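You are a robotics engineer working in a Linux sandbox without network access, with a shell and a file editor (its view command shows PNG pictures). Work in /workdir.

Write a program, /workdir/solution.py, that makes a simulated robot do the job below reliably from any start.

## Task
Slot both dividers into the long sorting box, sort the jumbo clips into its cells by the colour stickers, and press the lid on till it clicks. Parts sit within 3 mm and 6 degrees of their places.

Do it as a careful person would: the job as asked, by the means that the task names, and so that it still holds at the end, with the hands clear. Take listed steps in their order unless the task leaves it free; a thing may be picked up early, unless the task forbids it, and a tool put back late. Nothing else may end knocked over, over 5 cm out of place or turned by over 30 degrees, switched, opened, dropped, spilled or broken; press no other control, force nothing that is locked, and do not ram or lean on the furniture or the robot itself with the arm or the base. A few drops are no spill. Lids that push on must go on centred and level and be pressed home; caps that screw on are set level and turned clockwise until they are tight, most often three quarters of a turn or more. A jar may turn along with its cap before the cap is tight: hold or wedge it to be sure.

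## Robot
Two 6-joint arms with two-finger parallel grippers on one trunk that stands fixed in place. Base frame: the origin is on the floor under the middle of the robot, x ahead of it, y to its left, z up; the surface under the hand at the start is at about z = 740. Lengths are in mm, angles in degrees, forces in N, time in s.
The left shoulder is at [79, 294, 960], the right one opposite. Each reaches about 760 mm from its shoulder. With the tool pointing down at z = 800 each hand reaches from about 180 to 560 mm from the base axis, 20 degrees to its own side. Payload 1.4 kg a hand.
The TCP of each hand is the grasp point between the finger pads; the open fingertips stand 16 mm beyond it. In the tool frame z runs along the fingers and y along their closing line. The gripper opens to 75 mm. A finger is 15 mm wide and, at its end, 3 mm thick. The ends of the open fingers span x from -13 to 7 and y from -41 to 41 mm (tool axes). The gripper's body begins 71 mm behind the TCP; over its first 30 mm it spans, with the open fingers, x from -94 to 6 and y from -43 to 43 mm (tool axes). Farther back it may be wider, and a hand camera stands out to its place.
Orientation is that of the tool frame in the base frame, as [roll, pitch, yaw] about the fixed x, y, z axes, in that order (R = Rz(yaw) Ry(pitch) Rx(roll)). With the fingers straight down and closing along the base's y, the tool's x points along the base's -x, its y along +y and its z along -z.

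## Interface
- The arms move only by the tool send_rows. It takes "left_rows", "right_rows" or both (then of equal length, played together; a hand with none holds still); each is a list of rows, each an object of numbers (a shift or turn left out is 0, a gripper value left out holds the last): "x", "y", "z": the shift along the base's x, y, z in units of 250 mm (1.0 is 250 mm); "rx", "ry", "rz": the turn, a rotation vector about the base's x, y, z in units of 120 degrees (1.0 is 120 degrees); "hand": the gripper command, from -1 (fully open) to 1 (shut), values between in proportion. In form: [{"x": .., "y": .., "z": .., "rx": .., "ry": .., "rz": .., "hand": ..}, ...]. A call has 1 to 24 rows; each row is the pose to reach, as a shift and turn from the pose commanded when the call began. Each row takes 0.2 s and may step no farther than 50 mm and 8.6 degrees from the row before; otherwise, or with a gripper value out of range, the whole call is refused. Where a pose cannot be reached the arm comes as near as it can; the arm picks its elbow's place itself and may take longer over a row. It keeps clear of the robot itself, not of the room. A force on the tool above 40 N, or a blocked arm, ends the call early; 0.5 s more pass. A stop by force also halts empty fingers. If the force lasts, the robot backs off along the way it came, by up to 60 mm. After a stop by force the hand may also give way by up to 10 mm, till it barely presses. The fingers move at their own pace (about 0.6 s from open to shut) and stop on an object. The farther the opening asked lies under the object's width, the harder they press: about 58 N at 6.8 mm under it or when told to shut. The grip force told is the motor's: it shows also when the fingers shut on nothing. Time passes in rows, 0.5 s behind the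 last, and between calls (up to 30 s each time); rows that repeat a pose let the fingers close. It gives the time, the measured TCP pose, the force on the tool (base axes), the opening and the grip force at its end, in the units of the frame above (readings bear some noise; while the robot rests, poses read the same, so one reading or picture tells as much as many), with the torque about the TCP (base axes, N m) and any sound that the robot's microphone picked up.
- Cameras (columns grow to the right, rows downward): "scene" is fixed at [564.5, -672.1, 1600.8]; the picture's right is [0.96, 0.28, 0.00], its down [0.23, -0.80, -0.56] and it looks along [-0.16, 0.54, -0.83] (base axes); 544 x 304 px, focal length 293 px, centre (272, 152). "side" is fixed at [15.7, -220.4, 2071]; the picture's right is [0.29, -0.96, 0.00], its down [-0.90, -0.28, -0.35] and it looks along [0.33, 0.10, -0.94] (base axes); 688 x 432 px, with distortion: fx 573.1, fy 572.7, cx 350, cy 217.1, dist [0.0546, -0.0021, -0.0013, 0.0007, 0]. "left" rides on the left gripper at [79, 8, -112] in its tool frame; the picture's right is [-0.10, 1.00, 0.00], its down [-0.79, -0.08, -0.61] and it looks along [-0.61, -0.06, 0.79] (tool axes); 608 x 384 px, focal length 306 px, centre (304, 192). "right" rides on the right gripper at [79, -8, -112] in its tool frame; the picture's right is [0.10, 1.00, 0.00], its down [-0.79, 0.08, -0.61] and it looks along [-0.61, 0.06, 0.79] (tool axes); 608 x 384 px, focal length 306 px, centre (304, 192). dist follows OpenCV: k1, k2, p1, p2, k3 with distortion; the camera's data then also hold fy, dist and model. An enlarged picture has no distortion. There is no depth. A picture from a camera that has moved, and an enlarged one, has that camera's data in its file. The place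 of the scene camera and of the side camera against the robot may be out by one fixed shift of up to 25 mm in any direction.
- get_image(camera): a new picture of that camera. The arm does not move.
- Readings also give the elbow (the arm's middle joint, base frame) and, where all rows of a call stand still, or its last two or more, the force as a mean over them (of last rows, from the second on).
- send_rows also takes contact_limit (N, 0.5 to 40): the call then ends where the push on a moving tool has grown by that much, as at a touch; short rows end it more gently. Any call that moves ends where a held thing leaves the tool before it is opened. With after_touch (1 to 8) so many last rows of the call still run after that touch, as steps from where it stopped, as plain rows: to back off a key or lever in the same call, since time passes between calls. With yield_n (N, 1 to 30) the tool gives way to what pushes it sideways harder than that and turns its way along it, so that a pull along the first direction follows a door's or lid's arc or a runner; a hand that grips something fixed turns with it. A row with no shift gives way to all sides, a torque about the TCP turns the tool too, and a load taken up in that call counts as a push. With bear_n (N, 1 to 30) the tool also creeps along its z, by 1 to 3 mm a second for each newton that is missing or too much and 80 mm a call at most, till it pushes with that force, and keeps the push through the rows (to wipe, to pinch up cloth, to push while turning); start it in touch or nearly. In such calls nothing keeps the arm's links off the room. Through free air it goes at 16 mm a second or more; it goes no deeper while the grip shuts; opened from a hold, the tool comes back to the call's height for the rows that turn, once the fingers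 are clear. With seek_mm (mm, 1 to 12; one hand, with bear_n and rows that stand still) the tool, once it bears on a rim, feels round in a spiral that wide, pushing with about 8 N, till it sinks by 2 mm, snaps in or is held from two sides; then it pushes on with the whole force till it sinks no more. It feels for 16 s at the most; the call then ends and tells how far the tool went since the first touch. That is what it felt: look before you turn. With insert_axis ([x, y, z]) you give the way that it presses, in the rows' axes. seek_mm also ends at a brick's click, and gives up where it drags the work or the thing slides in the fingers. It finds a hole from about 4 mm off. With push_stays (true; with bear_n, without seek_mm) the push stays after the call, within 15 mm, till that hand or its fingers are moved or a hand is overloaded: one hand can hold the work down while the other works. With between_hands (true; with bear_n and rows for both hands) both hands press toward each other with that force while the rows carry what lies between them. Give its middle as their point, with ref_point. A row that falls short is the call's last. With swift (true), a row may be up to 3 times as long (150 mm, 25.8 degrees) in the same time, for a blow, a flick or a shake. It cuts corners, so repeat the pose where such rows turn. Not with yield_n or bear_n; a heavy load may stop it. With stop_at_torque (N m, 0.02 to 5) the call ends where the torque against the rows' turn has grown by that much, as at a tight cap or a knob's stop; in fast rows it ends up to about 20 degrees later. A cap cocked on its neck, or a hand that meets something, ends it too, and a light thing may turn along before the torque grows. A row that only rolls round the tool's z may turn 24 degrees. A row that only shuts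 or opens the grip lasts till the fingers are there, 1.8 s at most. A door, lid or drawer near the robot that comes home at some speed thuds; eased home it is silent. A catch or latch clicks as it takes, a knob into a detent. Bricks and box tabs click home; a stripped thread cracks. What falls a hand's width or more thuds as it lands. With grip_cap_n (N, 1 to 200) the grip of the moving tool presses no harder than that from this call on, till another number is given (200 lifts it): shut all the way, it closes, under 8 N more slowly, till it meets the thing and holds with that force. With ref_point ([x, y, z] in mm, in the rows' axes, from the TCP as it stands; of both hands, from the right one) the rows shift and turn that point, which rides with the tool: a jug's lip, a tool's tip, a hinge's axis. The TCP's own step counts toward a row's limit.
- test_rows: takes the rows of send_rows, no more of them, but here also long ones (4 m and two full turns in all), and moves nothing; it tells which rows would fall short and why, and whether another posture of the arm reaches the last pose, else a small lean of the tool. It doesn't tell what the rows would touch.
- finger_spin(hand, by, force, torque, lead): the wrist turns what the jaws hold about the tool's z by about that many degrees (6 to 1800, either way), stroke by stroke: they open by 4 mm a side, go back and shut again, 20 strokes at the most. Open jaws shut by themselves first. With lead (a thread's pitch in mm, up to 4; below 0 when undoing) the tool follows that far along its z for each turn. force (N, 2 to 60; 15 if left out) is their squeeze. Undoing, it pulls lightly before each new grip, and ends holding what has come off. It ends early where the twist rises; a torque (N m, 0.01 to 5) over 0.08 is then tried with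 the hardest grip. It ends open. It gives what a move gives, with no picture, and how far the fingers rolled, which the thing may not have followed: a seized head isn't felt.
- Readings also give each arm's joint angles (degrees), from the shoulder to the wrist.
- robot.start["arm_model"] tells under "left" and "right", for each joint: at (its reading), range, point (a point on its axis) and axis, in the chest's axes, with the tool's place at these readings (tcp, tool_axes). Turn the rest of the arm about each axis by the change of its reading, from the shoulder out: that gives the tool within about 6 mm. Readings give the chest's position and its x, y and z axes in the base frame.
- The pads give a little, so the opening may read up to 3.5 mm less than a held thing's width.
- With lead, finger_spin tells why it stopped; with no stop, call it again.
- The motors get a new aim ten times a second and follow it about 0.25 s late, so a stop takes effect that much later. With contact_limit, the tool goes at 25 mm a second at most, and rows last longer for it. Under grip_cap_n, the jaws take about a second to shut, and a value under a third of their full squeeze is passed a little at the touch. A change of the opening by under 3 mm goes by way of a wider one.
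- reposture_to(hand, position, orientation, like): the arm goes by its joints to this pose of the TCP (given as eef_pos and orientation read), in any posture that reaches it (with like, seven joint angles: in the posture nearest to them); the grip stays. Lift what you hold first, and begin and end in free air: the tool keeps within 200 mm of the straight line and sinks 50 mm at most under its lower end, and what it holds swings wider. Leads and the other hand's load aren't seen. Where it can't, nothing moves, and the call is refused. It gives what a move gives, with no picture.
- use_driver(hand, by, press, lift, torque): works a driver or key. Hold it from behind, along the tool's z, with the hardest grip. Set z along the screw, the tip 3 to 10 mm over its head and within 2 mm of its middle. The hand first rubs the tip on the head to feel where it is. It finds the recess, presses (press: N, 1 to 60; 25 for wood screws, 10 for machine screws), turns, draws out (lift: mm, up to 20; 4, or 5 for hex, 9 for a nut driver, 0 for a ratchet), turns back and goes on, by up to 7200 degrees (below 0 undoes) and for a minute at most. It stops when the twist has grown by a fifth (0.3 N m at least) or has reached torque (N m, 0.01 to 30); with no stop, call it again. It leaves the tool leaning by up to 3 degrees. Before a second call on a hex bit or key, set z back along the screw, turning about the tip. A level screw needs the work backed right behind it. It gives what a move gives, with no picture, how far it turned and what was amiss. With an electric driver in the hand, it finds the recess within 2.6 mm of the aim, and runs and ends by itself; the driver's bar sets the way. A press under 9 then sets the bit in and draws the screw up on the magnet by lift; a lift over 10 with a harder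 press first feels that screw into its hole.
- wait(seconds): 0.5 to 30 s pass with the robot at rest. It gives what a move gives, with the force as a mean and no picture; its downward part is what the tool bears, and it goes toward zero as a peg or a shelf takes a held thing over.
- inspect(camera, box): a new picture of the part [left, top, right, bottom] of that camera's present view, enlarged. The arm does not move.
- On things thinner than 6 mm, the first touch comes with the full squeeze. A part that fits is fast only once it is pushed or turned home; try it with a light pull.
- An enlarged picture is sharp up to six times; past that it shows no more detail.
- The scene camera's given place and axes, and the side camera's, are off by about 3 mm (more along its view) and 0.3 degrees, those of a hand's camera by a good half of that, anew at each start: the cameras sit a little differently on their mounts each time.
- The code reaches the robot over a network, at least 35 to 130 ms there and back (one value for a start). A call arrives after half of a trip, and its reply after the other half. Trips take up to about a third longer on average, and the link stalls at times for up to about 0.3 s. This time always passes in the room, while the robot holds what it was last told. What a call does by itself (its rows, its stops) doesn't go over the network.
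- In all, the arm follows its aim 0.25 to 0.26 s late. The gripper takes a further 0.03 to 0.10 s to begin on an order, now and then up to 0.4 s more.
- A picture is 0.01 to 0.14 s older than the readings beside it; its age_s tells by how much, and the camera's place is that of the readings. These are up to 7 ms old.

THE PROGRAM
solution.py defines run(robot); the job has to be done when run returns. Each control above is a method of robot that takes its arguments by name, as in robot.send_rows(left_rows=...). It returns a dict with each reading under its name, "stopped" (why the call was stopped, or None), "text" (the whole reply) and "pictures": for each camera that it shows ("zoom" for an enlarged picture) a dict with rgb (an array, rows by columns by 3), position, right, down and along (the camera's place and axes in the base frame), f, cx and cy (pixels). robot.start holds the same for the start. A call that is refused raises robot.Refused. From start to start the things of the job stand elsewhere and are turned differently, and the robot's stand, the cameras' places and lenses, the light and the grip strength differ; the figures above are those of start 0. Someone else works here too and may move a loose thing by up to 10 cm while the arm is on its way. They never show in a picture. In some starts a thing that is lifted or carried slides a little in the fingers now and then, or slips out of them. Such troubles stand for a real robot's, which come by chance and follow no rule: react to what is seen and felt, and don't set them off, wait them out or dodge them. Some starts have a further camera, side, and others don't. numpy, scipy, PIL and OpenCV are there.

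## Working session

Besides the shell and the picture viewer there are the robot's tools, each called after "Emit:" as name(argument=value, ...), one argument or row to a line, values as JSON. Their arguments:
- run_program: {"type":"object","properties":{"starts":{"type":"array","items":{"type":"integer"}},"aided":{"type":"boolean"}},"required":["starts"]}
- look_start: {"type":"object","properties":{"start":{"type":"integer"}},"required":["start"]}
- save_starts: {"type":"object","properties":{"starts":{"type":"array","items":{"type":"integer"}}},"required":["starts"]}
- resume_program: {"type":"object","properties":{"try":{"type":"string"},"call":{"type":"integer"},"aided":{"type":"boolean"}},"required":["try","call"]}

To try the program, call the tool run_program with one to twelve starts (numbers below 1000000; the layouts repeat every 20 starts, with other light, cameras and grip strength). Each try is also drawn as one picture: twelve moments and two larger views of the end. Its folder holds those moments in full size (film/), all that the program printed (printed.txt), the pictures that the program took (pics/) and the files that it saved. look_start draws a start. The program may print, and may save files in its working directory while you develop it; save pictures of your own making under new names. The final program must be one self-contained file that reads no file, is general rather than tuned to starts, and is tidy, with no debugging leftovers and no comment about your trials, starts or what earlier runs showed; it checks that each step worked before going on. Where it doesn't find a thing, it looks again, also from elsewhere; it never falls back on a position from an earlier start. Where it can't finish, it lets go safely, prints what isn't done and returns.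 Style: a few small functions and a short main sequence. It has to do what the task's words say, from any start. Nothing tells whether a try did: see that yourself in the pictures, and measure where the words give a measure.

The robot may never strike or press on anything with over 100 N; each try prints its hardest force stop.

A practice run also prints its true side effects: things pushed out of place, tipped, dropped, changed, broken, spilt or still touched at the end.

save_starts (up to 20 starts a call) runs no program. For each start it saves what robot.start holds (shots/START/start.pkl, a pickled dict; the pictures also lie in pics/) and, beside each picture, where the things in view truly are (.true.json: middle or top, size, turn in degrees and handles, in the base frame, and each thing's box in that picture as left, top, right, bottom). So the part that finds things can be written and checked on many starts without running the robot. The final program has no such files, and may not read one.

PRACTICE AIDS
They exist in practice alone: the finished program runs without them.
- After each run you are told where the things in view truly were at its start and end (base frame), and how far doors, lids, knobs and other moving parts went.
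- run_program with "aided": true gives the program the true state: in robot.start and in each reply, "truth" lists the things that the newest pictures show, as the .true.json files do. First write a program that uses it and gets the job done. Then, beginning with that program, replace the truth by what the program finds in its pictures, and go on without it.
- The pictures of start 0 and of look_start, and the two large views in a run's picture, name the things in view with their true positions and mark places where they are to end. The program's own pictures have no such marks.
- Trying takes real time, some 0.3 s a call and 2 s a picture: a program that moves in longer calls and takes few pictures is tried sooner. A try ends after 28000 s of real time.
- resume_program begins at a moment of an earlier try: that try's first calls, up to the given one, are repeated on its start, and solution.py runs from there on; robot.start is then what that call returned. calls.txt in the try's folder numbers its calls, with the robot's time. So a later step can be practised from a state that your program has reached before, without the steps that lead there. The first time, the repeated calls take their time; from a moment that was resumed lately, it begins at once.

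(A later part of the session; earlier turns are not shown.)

```bash
cd /workdir && ls -la . src tools runs && wc -l src/*.py && cat src/a_core.py
```

```text
.:
total 84
drwxr-xr-x  9 agent agent  4096 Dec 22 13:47 .
drwxr-xr-x 22 root  root   4096 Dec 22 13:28 ..
drwxr-xr-x  2 agent agent  4096 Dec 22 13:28 pics
drwxr-xr-x 30 agent agent  4096 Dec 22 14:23 runs
drwxr-xr-x 22 agent agent  4096 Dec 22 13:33 shots
-rw-r--r--  1 agent agent 45050 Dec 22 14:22 solution.py
drwxr-xr-x  2 agent agent  4096 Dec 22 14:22 src
drwxr-xr-x  3 agent agent  4096 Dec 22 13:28 start0
drwxr-xr-x  2 agent agent  4096 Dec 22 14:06 tmp
drwxr-xr-x  2 agent agent  4096 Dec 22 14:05 tools

runs:
total 120
drwxr-xr-x 30 agent agent 4096 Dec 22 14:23 .
drwxr-xr-x  9 agent agent 4096 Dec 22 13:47 ..
drwxr-xr-x  3 agent agent 4096 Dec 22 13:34 002_start9
drwxr-xr-x  4 agent agent 4096 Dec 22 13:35 003_start9
drwxr-xr-x  4 agent agent 4096 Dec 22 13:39 004_start10
drwxr-xr-x  4 agent agent 4096 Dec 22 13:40 004_start25
drwxr-xr-x  4 agent agent 4096 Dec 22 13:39 004_start4
drwxr-xr-x  4 agent agent 4096 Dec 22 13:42 005_start4
drwxr-xr-x  4 agent agent 4096 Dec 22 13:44 006_start4
drwxr-xr-x  4 agent agent 4096 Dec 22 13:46 007_start10
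drwxr-xr-x  4 agent agent 4096 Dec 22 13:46 007_start23
drwxr-xr-x  4 agent agent 4096 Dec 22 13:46 007_start32
drwxr-xr-x  4 agent agent 4096 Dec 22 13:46 007_start39
drwxr-xr-x  4 agent agent 4096 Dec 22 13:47 007_start57
drwxr-xr-x  4 agent agent 4096 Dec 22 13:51 008_start10
drwxr-xr-x  4 agent agent 4096 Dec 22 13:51 008_start32
drwxr-xr-x  4 agent agent 4096 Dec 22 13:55 009_start0
drwxr-xr-x  4 agent agent 4096 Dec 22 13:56 009_start1
drwxr-xr-x  4 agent agent 4096 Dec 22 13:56 009_start12
drwxr-xr-x  4 agent agent 4096 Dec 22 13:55 009_start13
drwxr-xr-x  4 agent agent 4096 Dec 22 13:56 009_start17
drwxr-xr-x  4 agent agent 4096 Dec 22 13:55 009_start2
drwxr-xr-x  4 agent agent 4096 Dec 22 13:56 009_start5
drwxr-xr-x  4 agent agent 4096 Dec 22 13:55 009_start7
drwxr-xr-x  4 agent agent 4096 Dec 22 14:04 010_start12
drwxr-xr-x  4 agent agent 4096 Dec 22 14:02 010_start7
drwxr-xr-x  4 agent agent 4096 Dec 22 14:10 011_start12
drwxr-xr-x  4 agent agent 4096 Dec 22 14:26 012_start12
drwxr-xr-x  4 agent agent 4096 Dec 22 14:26 012_start16
drwxr-xr-x  4 agent agent 4096 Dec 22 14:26 012_start7

src:
total 60
drwxr-xr-x 2 agent agent  4096 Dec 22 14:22 .
drwxr-xr-x 9 agent agent  4096 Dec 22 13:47 ..
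-rw-r--r-- 1 agent agent  9832 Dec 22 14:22 a_core.py
-rw-r--r-- 1 agent agent 10395 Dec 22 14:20 b_arm.py
-rw-r--r-- 1 agent agent  3998 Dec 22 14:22 c_things.py
-rw-r--r-- 1 agent agent  2510 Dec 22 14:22 d_moves.py
-rw-r--r-- 1 agent agent  5832 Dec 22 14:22 e_bench.py
-rw-r--r-- 1 agent agent 10337 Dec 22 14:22 f_steps.py

tools:
total 36
drwxr-xr-x 2 agent agent 4096 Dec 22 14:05 .
drwxr-xr-x 9 agent agent 4096 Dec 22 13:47 ..
-rw-r--r-- 1 agent agent 4089 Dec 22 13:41 base.py
-rw-r--r-- 1 agent agent 2062 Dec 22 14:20 dev.py
-rw-r--r-- 1 agent agent 2146 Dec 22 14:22 harness.py
-rw-r--r-- 1 agent agent 1113 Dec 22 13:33 layouts.py
-rw-r--r-- 1 agent agent  625 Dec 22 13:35 mont.py
-rw-r--r-- 1 agent agent 1074 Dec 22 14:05 show.py
-rw-r--r-- 1 agent agent 3836 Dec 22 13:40 vis0.py
  227 src/a_core.py
  192 src/b_arm.py
   76 src/c_things.py
   61 src/d_moves.py
  119 src/e_bench.py
  250 src/f_steps.py
  925 total
from collections import namedtuple
from contextlib import suppress
from itertools import product

import cv2
import numpy as np
from numpy.linalg import inv, norm
from scipy.ndimage import gaussian_filter1d
from scipy.optimize import least_squares
from scipy.spatial.transform import Rotation

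# ---------------------------------------------------------------- poses (4 x 4, mm and degrees)


def pose(x=0, y=0, z=0, rx=0, ry=0, rz=0):
    """The pose with this shift and rotation vector."""
    m = np.eye(4)
    m[:3, :3] = cv2.Rodrigues(np.radians([rx, ry, rz]))[0]
    m[:3, 3] = x, y, z
    return m


def twist(m):
    """Shift and rotation vector of a pose."""
    return np.r_[m[:3, 3], Rotation.from_matrix(m[:3, :3]).as_rotvec(degrees=True)]


def carry(m, points):
    return points @ m[:3, :3].T + m[:3, 3]


def heading(m):
    return np.degrees(np.arctan2(m[1, 0], m[0, 0]))


def level(m, z):
    """The pose laid flat at height z."""
    return pose(m[0, 3], m[1, 3], z, rz=heading(m))


def first(pair):
    return pair[0]


def apart(a, b):
    """Distance between two poses as seen from above."""
    return norm(a[:2, 3] - b[:2, 3])


# ---------------------------------------------------------------- outlines
# An outline is an array of edge samples: a point, the edge's direction, and the way to its brighter side.


def line(a, b, bright, step=2.0):
    a, b = np.array(a, float), np.array(b, float)
    n = max(2, round(norm(b - a) / step))
    return np.stack(np.broadcast_arrays(a + np.outer(np.arange(n) + .5, b - a) / n, (b - a) / norm(b - a), bright), 1)


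def arc(x, y, radius, start=0, end=360, n=40):
    angles = np.radians(start + (end - start) * (np.arange(n) + .5) / n)
    outward = np.c_[np.cos(angles), np.sin(angles), np.zeros(n)]
    return np.stack([[x, y, 0] + radius * outward, np.cross([0, 0, 1], outward), outward], 1)


def cuboid(size, eye):
    """The silhouette of a cuboid whose origin is the middle of its top."""
    half, axes, middle = np.array(size) / 2, np.eye(3), np.array([0, 0, -size[2] / 2])
    edges = []
    for (i, j, k), a, b in product([(0, 1, 2), (1, 2, 0), (2, 0, 1)], (-1, 1), (-1, 1)):
        if (a * (eye - middle)[i] > half[i]) != (b * (eye - middle)[j] > half[j]):
            outward = a * axes[i] + b * axes[j]
            ends = middle + half * [outward - axes[k], outward + axes[k]]
            edges.append(line(*ends, -outward, size[k] ** .5 / 4))
    return np.vstack(edges)


def wire(path, radius, eye):
    """Both edges of a round wire along this path."""
    side = np.cross(path[:, 1], eye - path[:, 0])
    side /= norm(side, axis=1)[:, None]
    return np.vstack([np.stack([path[:, 0] + s * radius * side, path[:, 1], -s * side], 1) for s in (-1, 1)])


# A tone turns colours into one or more kinds of brightness; an edge may show in any of them.


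def brightest(rgb):
    return [rgb.max(-1)]


def whiteness(rgb):
    return [rgb.min(-1)]


def woodiness(rgb):
    return [rgb[..., 0] - rgb[..., 2], rgb[..., 2]]


def contrast(rgb):
    return [sign * rgb[..., channel] for sign in (-1, 1) for channel in (0, 2)]


# outline(eye) is what shows from that place; faint is the least slope of an edge, and mm the grain of a search.
Shape = namedtuple('Shape', 'name outline tone faint mm')

# ---------------------------------------------------------------- finding shapes in a picture


class View:
    """A picture with its camera's pose; what the gripper hides is NaN."""

    def __init__(self, picture, camera, hulls=()):
        self.rgb = picture['rgb'].astype(np.float32)
        self.f, self.centre = picture['f'], np.array([picture['cx'], picture['cy']]) - .5
        self.camera = camera
        hidden = np.zeros(self.rgb.shape[:2], np.uint8)
        for hull in hulls:
            cv2.fillConvexPoly(hidden, cv2.convexHull(self.project(hull).round().astype(np.int32)), 1)
        self.rgb[hidden > 0] = np.nan

    def project(self, points):
        p = carry(inv(self.camera), points)
        return p[..., :2] / np.maximum(p[..., 2:], 1) * self.f + self.centre

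    def sample(self, pixels):
        return cv2.remap(self.rgb, pixels.astype(np.float32), None, cv2.INTER_LINEAR, borderValue=(np.nan,) * 3)

    def colour(self, points):
        """The median colour at those of these points that show."""
        colours = self.sample(self.project(points)[None])[0]
        colours = colours[np.isfinite(colours[:, 0])]
        return np.median(colours, 0) + 1 if len(colours) else np.ones(3)

    def flatten(self, plane, half, mm):
        """The square of that plane round its origin, seen straight on, at mm to the pixel."""
        x, y = np.meshgrid(*[np.arange(-half, half + 1) * mm] * 2)
        return self.sample(self.project(carry(plane, np.dstack([x, y, 0 * x]))))


def edge_maps(grey, faint):
    """For 16 directions, how clear an edge near every second pixel gets brighter that way (0 to 1)."""
    grey = cv2.GaussianBlur(grey, (5, 5), .8)
    gx, gy = cv2.Sobel(grey, -1, 1, 0, scale=1 / 8), cv2.Sobel(grey, -1, 0, 1, scale=1 / 8)
    size = np.hypot(gx, gy) + 1e-6
    clear = size ** 2 / (size ** 2 + faint ** 2)
    maps = []
    for a in np.arange(16, dtype=np.float32) * np.pi / 8:
        one = np.nan_to_num(clear * np.clip((gx * np.cos(a) + gy * np.sin(a)) / size * 9 - 7.8, 0, 1), nan=.3)
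        maps.append(cv2.GaussianBlur(cv2.dilate(one, np.ones((3, 3), np.uint8)), (0, 0), .67)[::2, ::2])
    return maps


def search(view, shape, plane, radius, turns, count=1):
    """The best matches (score, pose) of a shape that lies within radius of the plane's origin."""
    eye, mm = (inv(plane) @ view.camera)[:3, 3], shape.mm
    outlines = [carry(pose(rz=turn), shape.outline(carry(pose(rz=-turn), eye))[::2]) for turn in turns]
    places = [eye + (o[:, 0] - eye) * eye[2] / (eye[2] - o[:, 0, 2:]) for o in outlines]
    places = [np.round(place[:, :2] / mm).astype(int) for place in places]
    span, rim = int(radius / mm), max(abs(p).max() for p in places) + 1
    flat = view.flatten(plane, 2 * (span + rim), mm / 2)
    maps = np.max([edge_maps(grey, shape.faint * 2) for grey in shape.tone(flat)], 0)
    n = 2 * span + 1
    best, turned = np.zeros((n, n), np.float32), np.zeros((n, n))
    for turn, outline, place in zip(turns, outlines, places):
        ways = np.round(np.arctan2(outline[:, 2, 1], outline[:, 2, 0]) * 8 / np.pi).astype(int) % 16
        score = sum(maps[way, y:y + n, x:x + n] for way, (x, y) in zip(ways, place + rim)) / len(outline)
        turned[score > best] = turn
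        best = np.maximum(best, score)
    found = []
    for _ in range(count):
        y, x = np.unravel_index(best.argmax(), best.shape)
        found.append((float(best[y, x]), plane @ pose((x - span) * mm, (y - span) * mm, rz=turned[y, x])))
        cv2.circle(best, (int(x), int(y)), int(12 / mm), 0, -1)
    return found


def find_edges(view, shape, outline, at, reach):
    """For each sample: the pixel of the best edge within reach, its normal in mm per pixel, if seen, if found."""
    points = carry(at, outline[:, 0])
    pixels = view.project(points)
    along, bright = (view.project(carry(at, outline[:, 0] + .1 * outline[:, k])) - pixels for k in (1, 2))
    along /= norm(along, axis=1)[:, None] + 1e-9
    normal = along[:, ::-1] * [1, -1]
    normal *= np.sign((normal * bright).sum(1))[:, None]
    scale = view.f / np.maximum(carry(inv(view.camera), points)[:, 2], 20)
    steps = np.arange(-(n := int(2 * reach * np.median(scale)) + 7), n + 1) / 2
    rays = pixels[:, None] + steps[:, None] * normal[:, None]
    profiles = shape.tone(np.mean([view.sample(rays + k * along[:, None]) for k in (-1.5, -.5, .5, 1.5)], 0))
    slope = 2 * gaussian_filter1d(profiles, 1.5, order=1, truncate=2.7).max(0)
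    seen = np.isfinite(slope[:, n])
    slope = np.nan_to_num(slope, nan=np.inf)
    peaks = (slope > np.roll(slope, 1, 1).clip(shape.faint)) & (slope >= np.roll(slope, -1, 1)) & np.isfinite(slope)
    merit = np.sqrt(np.where(peaks, slope, 0)) * (1 - .6 * (2 * steps / n) ** 2)
    i, k = np.arange(len(points)), merit[:, 3:-3].argmax(1) + 3
    found = seen & peaks[i, k]
    before, peak, after = (np.where(found, slope[i, k + d], 1 - abs(d)) for d in (-1, 0, 1))
    offset = steps[k] + (after - before) / (2 * peak - before - after) / 4
    return pixels + offset[:, None] * normal, normal / scale[:, None], seen, found


def fit(view, shape, guess, slack, reaches=(3, 1.5, .6)):
    """Fits a pose to the picture's edges; slack is how far each of its six values may be off the guess.

    Gives the pose and, for each sample, 1 if it lies on an edge, 0 if not and NaN if it is hidden."""
    change, prior = np.zeros(6), np.diag(1 / np.square(slack, dtype=float))
    for reach in reaches:
        outline = shape.outline((inv(guess @ pose(*change)) @ view.camera)[:3, 3])
        pixels, normal, seen, found = find_edges(view, shape, outline, guess @ pose(*change), reach)
        pixel = np.median(norm(normal, axis=1))

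        def misses(c):
            return ((view.project(carry(guess @ pose(*c), outline[:, 0])) - pixels) * normal).sum(1)

        for soft in np.geomspace(reach / 2, max(.3 * pixel, reach / 8), 7):
            miss = misses(change)
            jacobian = np.stack([misses(change + d) - miss for d in np.eye(6) / 100], 1) * 100
            weighted = jacobian.T * found / (1 + (miss / soft) ** 2) ** 2 / (1.5 * soft) ** 2
            change -= np.linalg.solve(weighted @ jacobian + prior, weighted @ miss + prior @ change)
    return guess @ pose(*change), np.where(seen, found & (abs(misses(change)) < max(.3, .7 * pixel)), np.nan)


def support(hits, least=.4):
    """The share of the visible samples that lie on an edge; at least this share counts as visible."""
    return np.nansum(hits) / max(least * len(hits), np.isfinite(hits).sum())
```

```bash
cd /workdir && cat src/b_arm.py src/c_things.py src/d_moves.py
```

```text
# ---------------------------------------------------------------- one arm with its camera

TABLE = 740.0
TIP = 16.0                                          # from the TCP to the fingertips
DOWN = pose(ry=180)                                 # fingers down, camera toward the robot
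FRICTION = np.array([.2, .85, .45, .4, .3, .45])    # degrees by which each joint trails its command
WAY = np.array([1, 1, 1, -1, 1, 1])                 # the way each joint turns as the hand settles
JOINTS = [0, 1, 3, 4, 5, 6]                         # the entries of the joint readings that move


def finger_outline(opening):
    edges = [((7, 2.9, 13), (7, 7.45, -12), (0, 1, 0), 2), ((7, 10.65, -20), (7, 19.85, -42), (0, 1, 0), 3),
             ((6.5, .6, 15.5), (6.5, 2.4, 15.5), (1, 0, 1), .25), ((4, .15, 16), (-5, .15, 16), (0, 0, 1), 1),
             ((-8.85, .1, 12), (-46.1, 1.4, -30), (-1, 0, 0), 4)]
    finger = np.vstack([line(*edge) for edge in edges])
    finger[:, 0, 1] += opening / 2
    return np.vstack([finger, finger * [1, -1, 1]])


def gripper_hulls(opening):
    """Convex pieces, in the tool frame, that cover the fingers and the body with a little to spare."""
    cuts = [np.array([[x, opening / 2 + y, z] for x in (7.6, back) for y in (-.6, outer)])
            for z, back, outer in ((16.4, -7, 3.3), (-15, -35, 9), (-52, -68, 26), (-95, -95, 28))]
    finger = [np.vstack(cuts[i:i + 2]) for i in range(3)]
    body = np.array([[x, y, z] for x in (8, -95) for y in (-58, 58) for z in (-62, -95)])
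    return finger + [piece * [1, -1, 1] for piece in finger] + [body]


class Trouble(Exception):
    """A step did not work."""


class Arm:
    """Moves one hand to true poses. Its joint offsets and camera mount are learnt from its own pictures."""

    def __init__(self, robot, side):
        self.robot, self.side = robot, side
        model, chest = robot.start['arm_model'][side], np.array(robot.start['chest position'])
        self.zero, self.limits, points, axes = (np.array(model[k])[JOINTS] for k in ('at', 'range', 'point', 'axis'))
        self.points, self.axes = points + chest, axes / norm(axes, axis=1)[:, None]
        turn = Rotation.from_matrix(np.transpose(model['tool_axes'])).as_rotvec(degrees=True)
        self.home = pose(*(model['tcp'] + chest), *turn)
        self.offsets, self.heard, self.view = np.zeros(6), '', None
        self.read(robot.start)
        self.aim = self.joints
        self.lens = lens = robot.start['pictures'][side]
        turn = Rotation.from_matrix(np.transpose([lens[k] for k in ('right', 'down', 'along')]))
        self.mount = inv(self.tool) @ pose(*lens['position'], *turn.as_rotvec(degrees=True))

    def chain(self, joints):
        """The displacement of each link from where it was at the start."""
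        links = [np.eye(4)]
        for axis, point, angle in zip(self.axes, self.points, joints - self.zero):
            step = pose(0, 0, 0, *axis * angle)
            step[:3, 3] = point - step[:3, :3] @ point
            links.append(links[-1] @ step)
        return np.array(links[1:])

    def forward(self, joints):
        return self.chain(joints)[-1] @ self.home

    def solve(self, target, joints=(10, 40, 80, 55, 90, 0)):
        """The joint angles that give this pose, or None."""
        for _ in range(25):
            links = self.chain(joints)
            tool = links[-1] @ self.home
            miss = np.r_[target[:3, 3] - tool[:3, 3], twist(target @ inv(tool))[3:]]
            if abs(miss).max() < .002:
                return np.r_[joints[:5], (joints[5] + 180) % 360 - 180]
            axes, points = (np.einsum('kij,kj->ki', links[:, :3, :3], v) for v in (self.axes, self.points))
            rates = np.c_[np.radians(np.cross(axes, tool[:3, 3] - points - links[:, :3, 3])), axes]
            step = np.linalg.solve(rates @ rates.T + 1e-4 * np.eye(6), rates @ miss)
            joints = joints + step * min(1, 25 / abs(step).max())
        return None

    def room(self, target):
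        """Degrees left to the nearest joint limit at this pose; the elbow counts as ending short of straight."""
        joints = self.solve(target)
        if joints is None:
            return -99
        joints = joints - self.offsets
        return min(*(joints - self.limits[:, 0]), *(self.limits[:, 1] - joints), (joints[2] - 15) / 3)

    @property
    def tool(self):
        return self.forward(self.joints + self.offsets)

    def read(self, reply):
        turn = Rotation.from_euler('xyz', reply[self.side + '_orientation'], degrees=True).as_rotvec(degrees=True)
        rough = np.array(reply[self.side + '_joint angles'])[JOINTS]
        fine = self.solve(pose(*reply[self.side + '_eef_pos'], *turn), rough)
        self.joints = rough if fine is None else fine
        self.opening = reply[self.side + '_opening']
        self.heard += reply['text']

    def send(self, poses, opening=None, **options):
        """Commands these poses, one to a row."""
        hand = {} if opening is None else {'hand': float(np.clip(1 - opening / 37.5, -1, 1))}
        for i in range(0, len(poses), 20):
            begin, part = self.forward(self.aim), poses[i:i + 20]
            rows = [np.r_[(m[:3, 3] - begin[:3, 3]) / 250, twist(m @ inv(begin))[3:] / 120].tolist() for m in part]
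            rows = [dict(zip(('x', 'y', 'z', 'rx', 'ry', 'rz'), row), **hand) for row in rows]
            reply = self.robot.send_rows(**{self.side + '_rows': rows}, **options)
            self.read(reply)
            aim = self.solve(part[-1], self.joints)
            self.aim = self.joints if aim is None or reply['stopped'] else aim
            if reply['stopped']:
                raise Trouble(f'the {self.side} arm was stopped: {reply["stopped"]}')

    def ramp(self, begin, end, rows):
        """Poses along a straight line between joint angles, with the height kept from sagging."""
        poses = [self.forward(joints) for joints in np.linspace(begin, end, rows + 1)]
        for m, z in zip(poses, np.linspace(poses[0][2, 3], poses[-1][2, 3], rows + 1)):
            m[2, 3] = z
        return poses[1:]

    def angles(self, target):
        if self.room(target) < 0:
            raise Trouble(f'the {self.side} arm cannot reach {target[:3, 3].round()}')
        return self.solve(target) - self.offsets

    def move(self, *targets, opening=None, step=35.0, **options):
        """Goes through these poses at step mm to the row, each joint led by its friction."""
        poses, joints, aim = [], self.joints, self.aim
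        for target in targets:
            goal = self.angles(target)
            end = goal + FRICTION * np.clip((goal - joints) / .1, -1, 1)
            trial = [self.forward(aim)] + self.ramp(aim, end, 6)
            rows = 6 * max(max(norm(d[:3]) / step, norm(d[3:]) / 7.5) for d in map(twist, inv(trial[:-1]) @ trial[1:]))
            poses += self.ramp(aim, end, int(rows) + 1)
            joints, aim = goal, end
        self.send(poses, opening, **options)
        if abs(self.joints - joints).max() > 4:
            self.aim = self.joints
            raise Trouble(f'the {self.side} arm fell short')

    def settle(self, target, gain, opening=None):
        """Comes to rest at a near pose, always from the same side, so that friction and play repeat.

        This share of the miss is learnt for the next moves."""
        above, goal = self.angles(pose(z=3) @ target), self.angles(target)
        back, lead = above - WAY * (FRICTION + .7), WAY * FRICTION
        self.send(self.ramp(self.aim, back, 1 + int(abs(back - self.aim).max() / 3)) + [self.forward(back)]
                  + self.ramp(back, above + lead, 3) + self.ramp(above + lead, goal + lead, 2), opening)
        self.aim = self.aim + gain * np.clip(self.joints - goal, -.8, .8)

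    def slide(self, *shifts, step=2.0, **options):
        """Shifts the commanded pose in straight lines through these offsets."""
        path = [np.zeros(3)]
        for shift in shifts:
            path += list(np.linspace(path[-1], shift, 2 + int(norm(shift - path[-1]) / step))[1:])
        self.send([pose(*shift) @ self.forward(self.aim) for shift in path[1:]], **options)

    def grip(self, opening, **options):
        self.send([self.forward(self.aim)], opening, **options)

    def calibrate(self, sightings, height):
        """Learns the joint offsets from (joint angles, pose in the tool frame) of one level thing at this height."""
        def places(offsets):
            return [self.forward(joints + offsets) @ seen for joints, seen in sightings]

        def misses(x):
            return np.r_[x[:6] / 3, np.ravel([twist(inv(guess @ pose(x[6], x[7], rz=x[8])) @ m) / [1, 1, .7, .2, .2, .2]
                                              for m in places(x[:6])])]

        guess = level(places(self.offsets)[-1], height)
        self.offsets = least_squares(misses, np.r_[self.offsets, 0, 0, 0], loss='soft_l1').x[:6]
        return places(self.offsets)[-1]

    def look(self, points=None, masked=True):
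        """A new view from this hand, enlarged as far as these points stay in it."""
        camera = self.tool @ self.mount
        if points is None:
            picture = self.robot.get_image(camera=self.side)['pictures'][self.side]
        else:
            size = np.array(self.lens['rgb'].shape[1::-1])
            pixels = View(self.lens, camera).project(points).clip(0, size)
            half = size * max(1 / 6, *np.ptp(pixels, axis=0) / size) / 2
            middle = ((pixels.min(0) + pixels.max(0)) / 2).clip(half, size - half)
            box = np.r_[middle - half, middle + half].round().astype(int).tolist()
            picture = self.robot.inspect(camera=self.side, box=box)['pictures']['zoom']
        self.view = View(picture, camera, [carry(self.tool, hull) for hull in gripper_hulls(self.opening) if masked])
        return self.view

    def find_fingers(self):
        """Corrects the camera's mount by where the open fingers show; tells if they were clear enough."""
        shape = Shape('fingers', lambda eye: finger_outline(self.opening), brightest, 1, 1)
        view = self.look(carry(self.tool, np.array([[7, -52, 28], [7, 52, 28], [7, 0, -30]])), masked=False)
        fingers, hits = fit(view, shape, self.tool, (4, 4, 4, .1, .1, .1), (6, 3, 1.5, .6))
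        if support(hits) > .75:
            self.mount = inv(fingers) @ view.camera
        return support(hits) > .75


# ---------------------------------------------------------------- the things of the job

FLOOR, RIM = TABLE + 1.3, 19.7                      # the box's frame lies on its floor; its rim is this far above
CELLS = [(x * 59.85, y * 12.45) for x, y in [(-1, -1), (0, -1), (0, 1), (1, -1), (1, 1)]]
RINGS = np.vstack([arc(x, y, 10.5) for x, y in CELLS])
CLIP_PATH = np.vstack([line((-11.3, 4.75, 0), (19.5, 4.75, 0), 0), arc(19.5, 0, 4.75, -90, 90, 14),
                       line((19.5, -4.75, 0), (-20.3, -4.75, 0), 0), arc(-20.3, -.83, 3.92, 90, 270, 14),
                       line((-20.3, 3.1, 0), (8.3, 3.1, 0), 0), arc(8.3, 0, 3.1, -90, 90, 10),
                       line((8.3, -3.1, 0), (-9, -3.1, 0), 0)])


def box_outline(eye):
    walls = cuboid((180, 51, 21), eye - [0, 0, RIM])[::2]
    walls[:, 0, 2] += RIM
    return np.vstack([RINGS, walls])


def block_outline(eye):
    """The block's silhouette, the edges of its top and the near lips of its two slots."""
    lips = [line((x + 1.3 * near, -20, 0), (x + 1.3 * near, 20, 0), (near, 0, 0))
            for x in (-25, 25) for near in [np.sign(eye[0] - x)]]
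    return np.vstack([cuboid((90, 40, 14), eye)[::2], cuboid((90, 40, .01), np.array([0, 0, 1])), *lips])


def divider_outline(eye):
    """What shows of a divider between the fingers: its top, and the bottom and sides of both legs."""
    near = .75 * np.sign(eye[0])
    edges = [line((-near, -19, -.1), (-near, 19, -.1), (0, 0, -1), 1.3)]
    for s in (-1, 1):
        edges += [line((near, 2.5 * s, -17.9), (near, 22 * s, -17.9), (0, 0, 1), 1.3),
                  line((near, 23.5 * s, -17), (near, 23.5 * s, -9), (0, -s, 0), .6),
                  line((near, 1.3 * s, -17), (near, 1.3 * s, -12), (0, s, 0), 1)]
    return np.vstack(edges)


BOX = Shape('box', box_outline, lambda rgb: brightest(rgb) + whiteness(rgb), 1, 2)
STICKERS = Shape('stickers', lambda eye: RINGS, brightest, 1, 2)
BLOCK = Shape('block', block_outline, woodiness, 1, 2)
STANDING = Shape('standing divider', lambda eye: cuboid((1.8, 47, 10), eye), contrast, 1, 1)
DIVIDER = Shape('divider', divider_outline, contrast, 1.5, .7)
CLIP = Shape('clip', lambda eye: wire(CLIP_PATH, .75, eye), brightest, 2, 1)
ANY_CLIP = [CLIP._replace(tone=lambda rgb, w=sign * weights: [rgb @ w], faint=1)    # for any ground
            for weights in np.eye(3, dtype=np.float32) for sign in (1, -1)]
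LID = Shape('lid', lambda eye: cuboid((184, 55, 9), eye), whiteness, 1, 2)

FLAT = (5, 5, 3, .4, .4, 5)                         # the slack of a thing that lies level
LOOSE = (8, 8, 10, 5, 5, 5)
HALF_TURN = pose(rz=180)


def fit_any_way(view, shape, guess, slack):
    """The support and pose of a shape; a clip is tried either way round and either side up."""
    turns = [np.eye(4), HALF_TURN, pose(rx=180), pose(ry=180)] if shape.name == 'clip' else [np.eye(4)]
    reaches = (1.3, .7, .4) if shape.name == 'clip' else np.geomspace(2.3 * shape.mm, .4, 4)
    fits = [(*fit(view, shape, guess @ turn, slack, reaches), turn) for turn in turns]
    return max(((support(hits), at @ turn) for at, hits, turn in fits), key=first)


def see(arm, shape, guess, radius=8, slack=FLAT, least=.6):
    """Looks closely at a thing that should be within radius of the guess, and gives its pose."""
    points = carry(guess, shape.outline(np.array([1, 1, 300]))[:, 0])
    corners = np.array(list(product((-radius - 4, radius + 4), (-radius - 4, radius + 4), [0])))
    view = arm.look(np.vstack(points + corners[:, None]), masked=shape is not DIVIDER)
    guesses = [guess] + [at for _, at in search(view, shape, guess, radius, range(-6, 7, 2), 2)]
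    share, at = max((fit_any_way(view, shape, at, slack) for at in guesses), key=first)
    dbg('see', shape.name, share, twist(inv(guess) @ at), at[2, 3])
    if share < least:
        raise Trouble(f'the {shape.name} is not where it was')
    return at


def hue(view, at, outline):
    colour = view.colour(carry(at, outline[:, 0]))
    return colour / colour.max()


# ---------------------------------------------------------------- reaching

CRUISE = TABLE + 66                                 # the TCP's height between places


def stance(lean, side=0):
    """The tool's pose with its fingertips at the origin, leaning about the closing line and sideways."""
    return pose(rx=side) @ pose(ry=-lean) @ DOWN @ pose(z=-TIP)


def raised(m):
    return pose(z=max(0, CRUISE - m[2, 3])) @ m


def facing(arm, at, hold):
    """The room that the arm has with this hold on a thing, and the thing's pose turned the better way round."""
    return max(((min(arm.room(m @ hold), arm.room(raised(m @ hold))), m) for m in (at, at @ HALF_TURN)), key=first)


def plan(arms, places, holds):
    """The first hold with which one of the arms reaches all places, as (arm, hold)."""
    for hold, arm in product(holds, arms):
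        if all(facing(arm, at, hold)[0] > 4 for at in places):
            return arm, hold
    raise Trouble('out of reach')


def travel(arm, target, opening=None):
    stops = [raised(m) for m in (arm.tool, target) if m[2, 3] < CRUISE - 8]
    arm.move(*stops, target, opening=opening)


def rise(arm):
    arm.move(raised(arm.tool), step=12)


def line_up(arm, wanted, height, points, tolerance, opening=None):
    """Settles at a height over the tool pose that wanted() sees, till these tool points are plumb over their places.

    Gives the drop that is left."""
    goal = wanted()
    for attempt in range(14):
        arm.settle(pose(z=height) @ goal, max(.3, .8 / (1 + attempt / 2)), opening)
        goal = wanted()
        miss = carry(arm.tool, np.array(points)) - carry(goal, np.array(points))
        dbg('miss', (miss @ level(goal, 0)[:3, :3]).ravel())
        if norm(miss[:, :2], axis=1).max() < tolerance * (1 + attempt / 14):
            return miss[:, 2].mean()
    raise Trouble('the hand did not line up')


def overlook(arm, spot, height=350, roll=0, size=300):
    """Brings the camera over a spot of the table, with the fingers out of the way, and looks at it."""
    offset = spot[:2, 3] - arm.points[0, :2]
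    out = np.clip(norm(offset) - .43 * height, 70, 430 - height / 2)
    slant = np.degrees(np.arctan2(norm(offset) - out, height))
    camera = pose(*arm.points[0, :2], TABLE + height, rz=np.degrees(np.arctan2(offset[1], offset[0]))) @ pose(out)
    travel(arm, camera @ pose(ry=-slant) @ pose(rz=roll) @ pose(ry=21) @ DOWN @ pose(*-arm.mount[:3, 3]))
    return arm.look(arc(*spot[:2, 3], size / 2)[:, 0] + [0, 0, TABLE])
```

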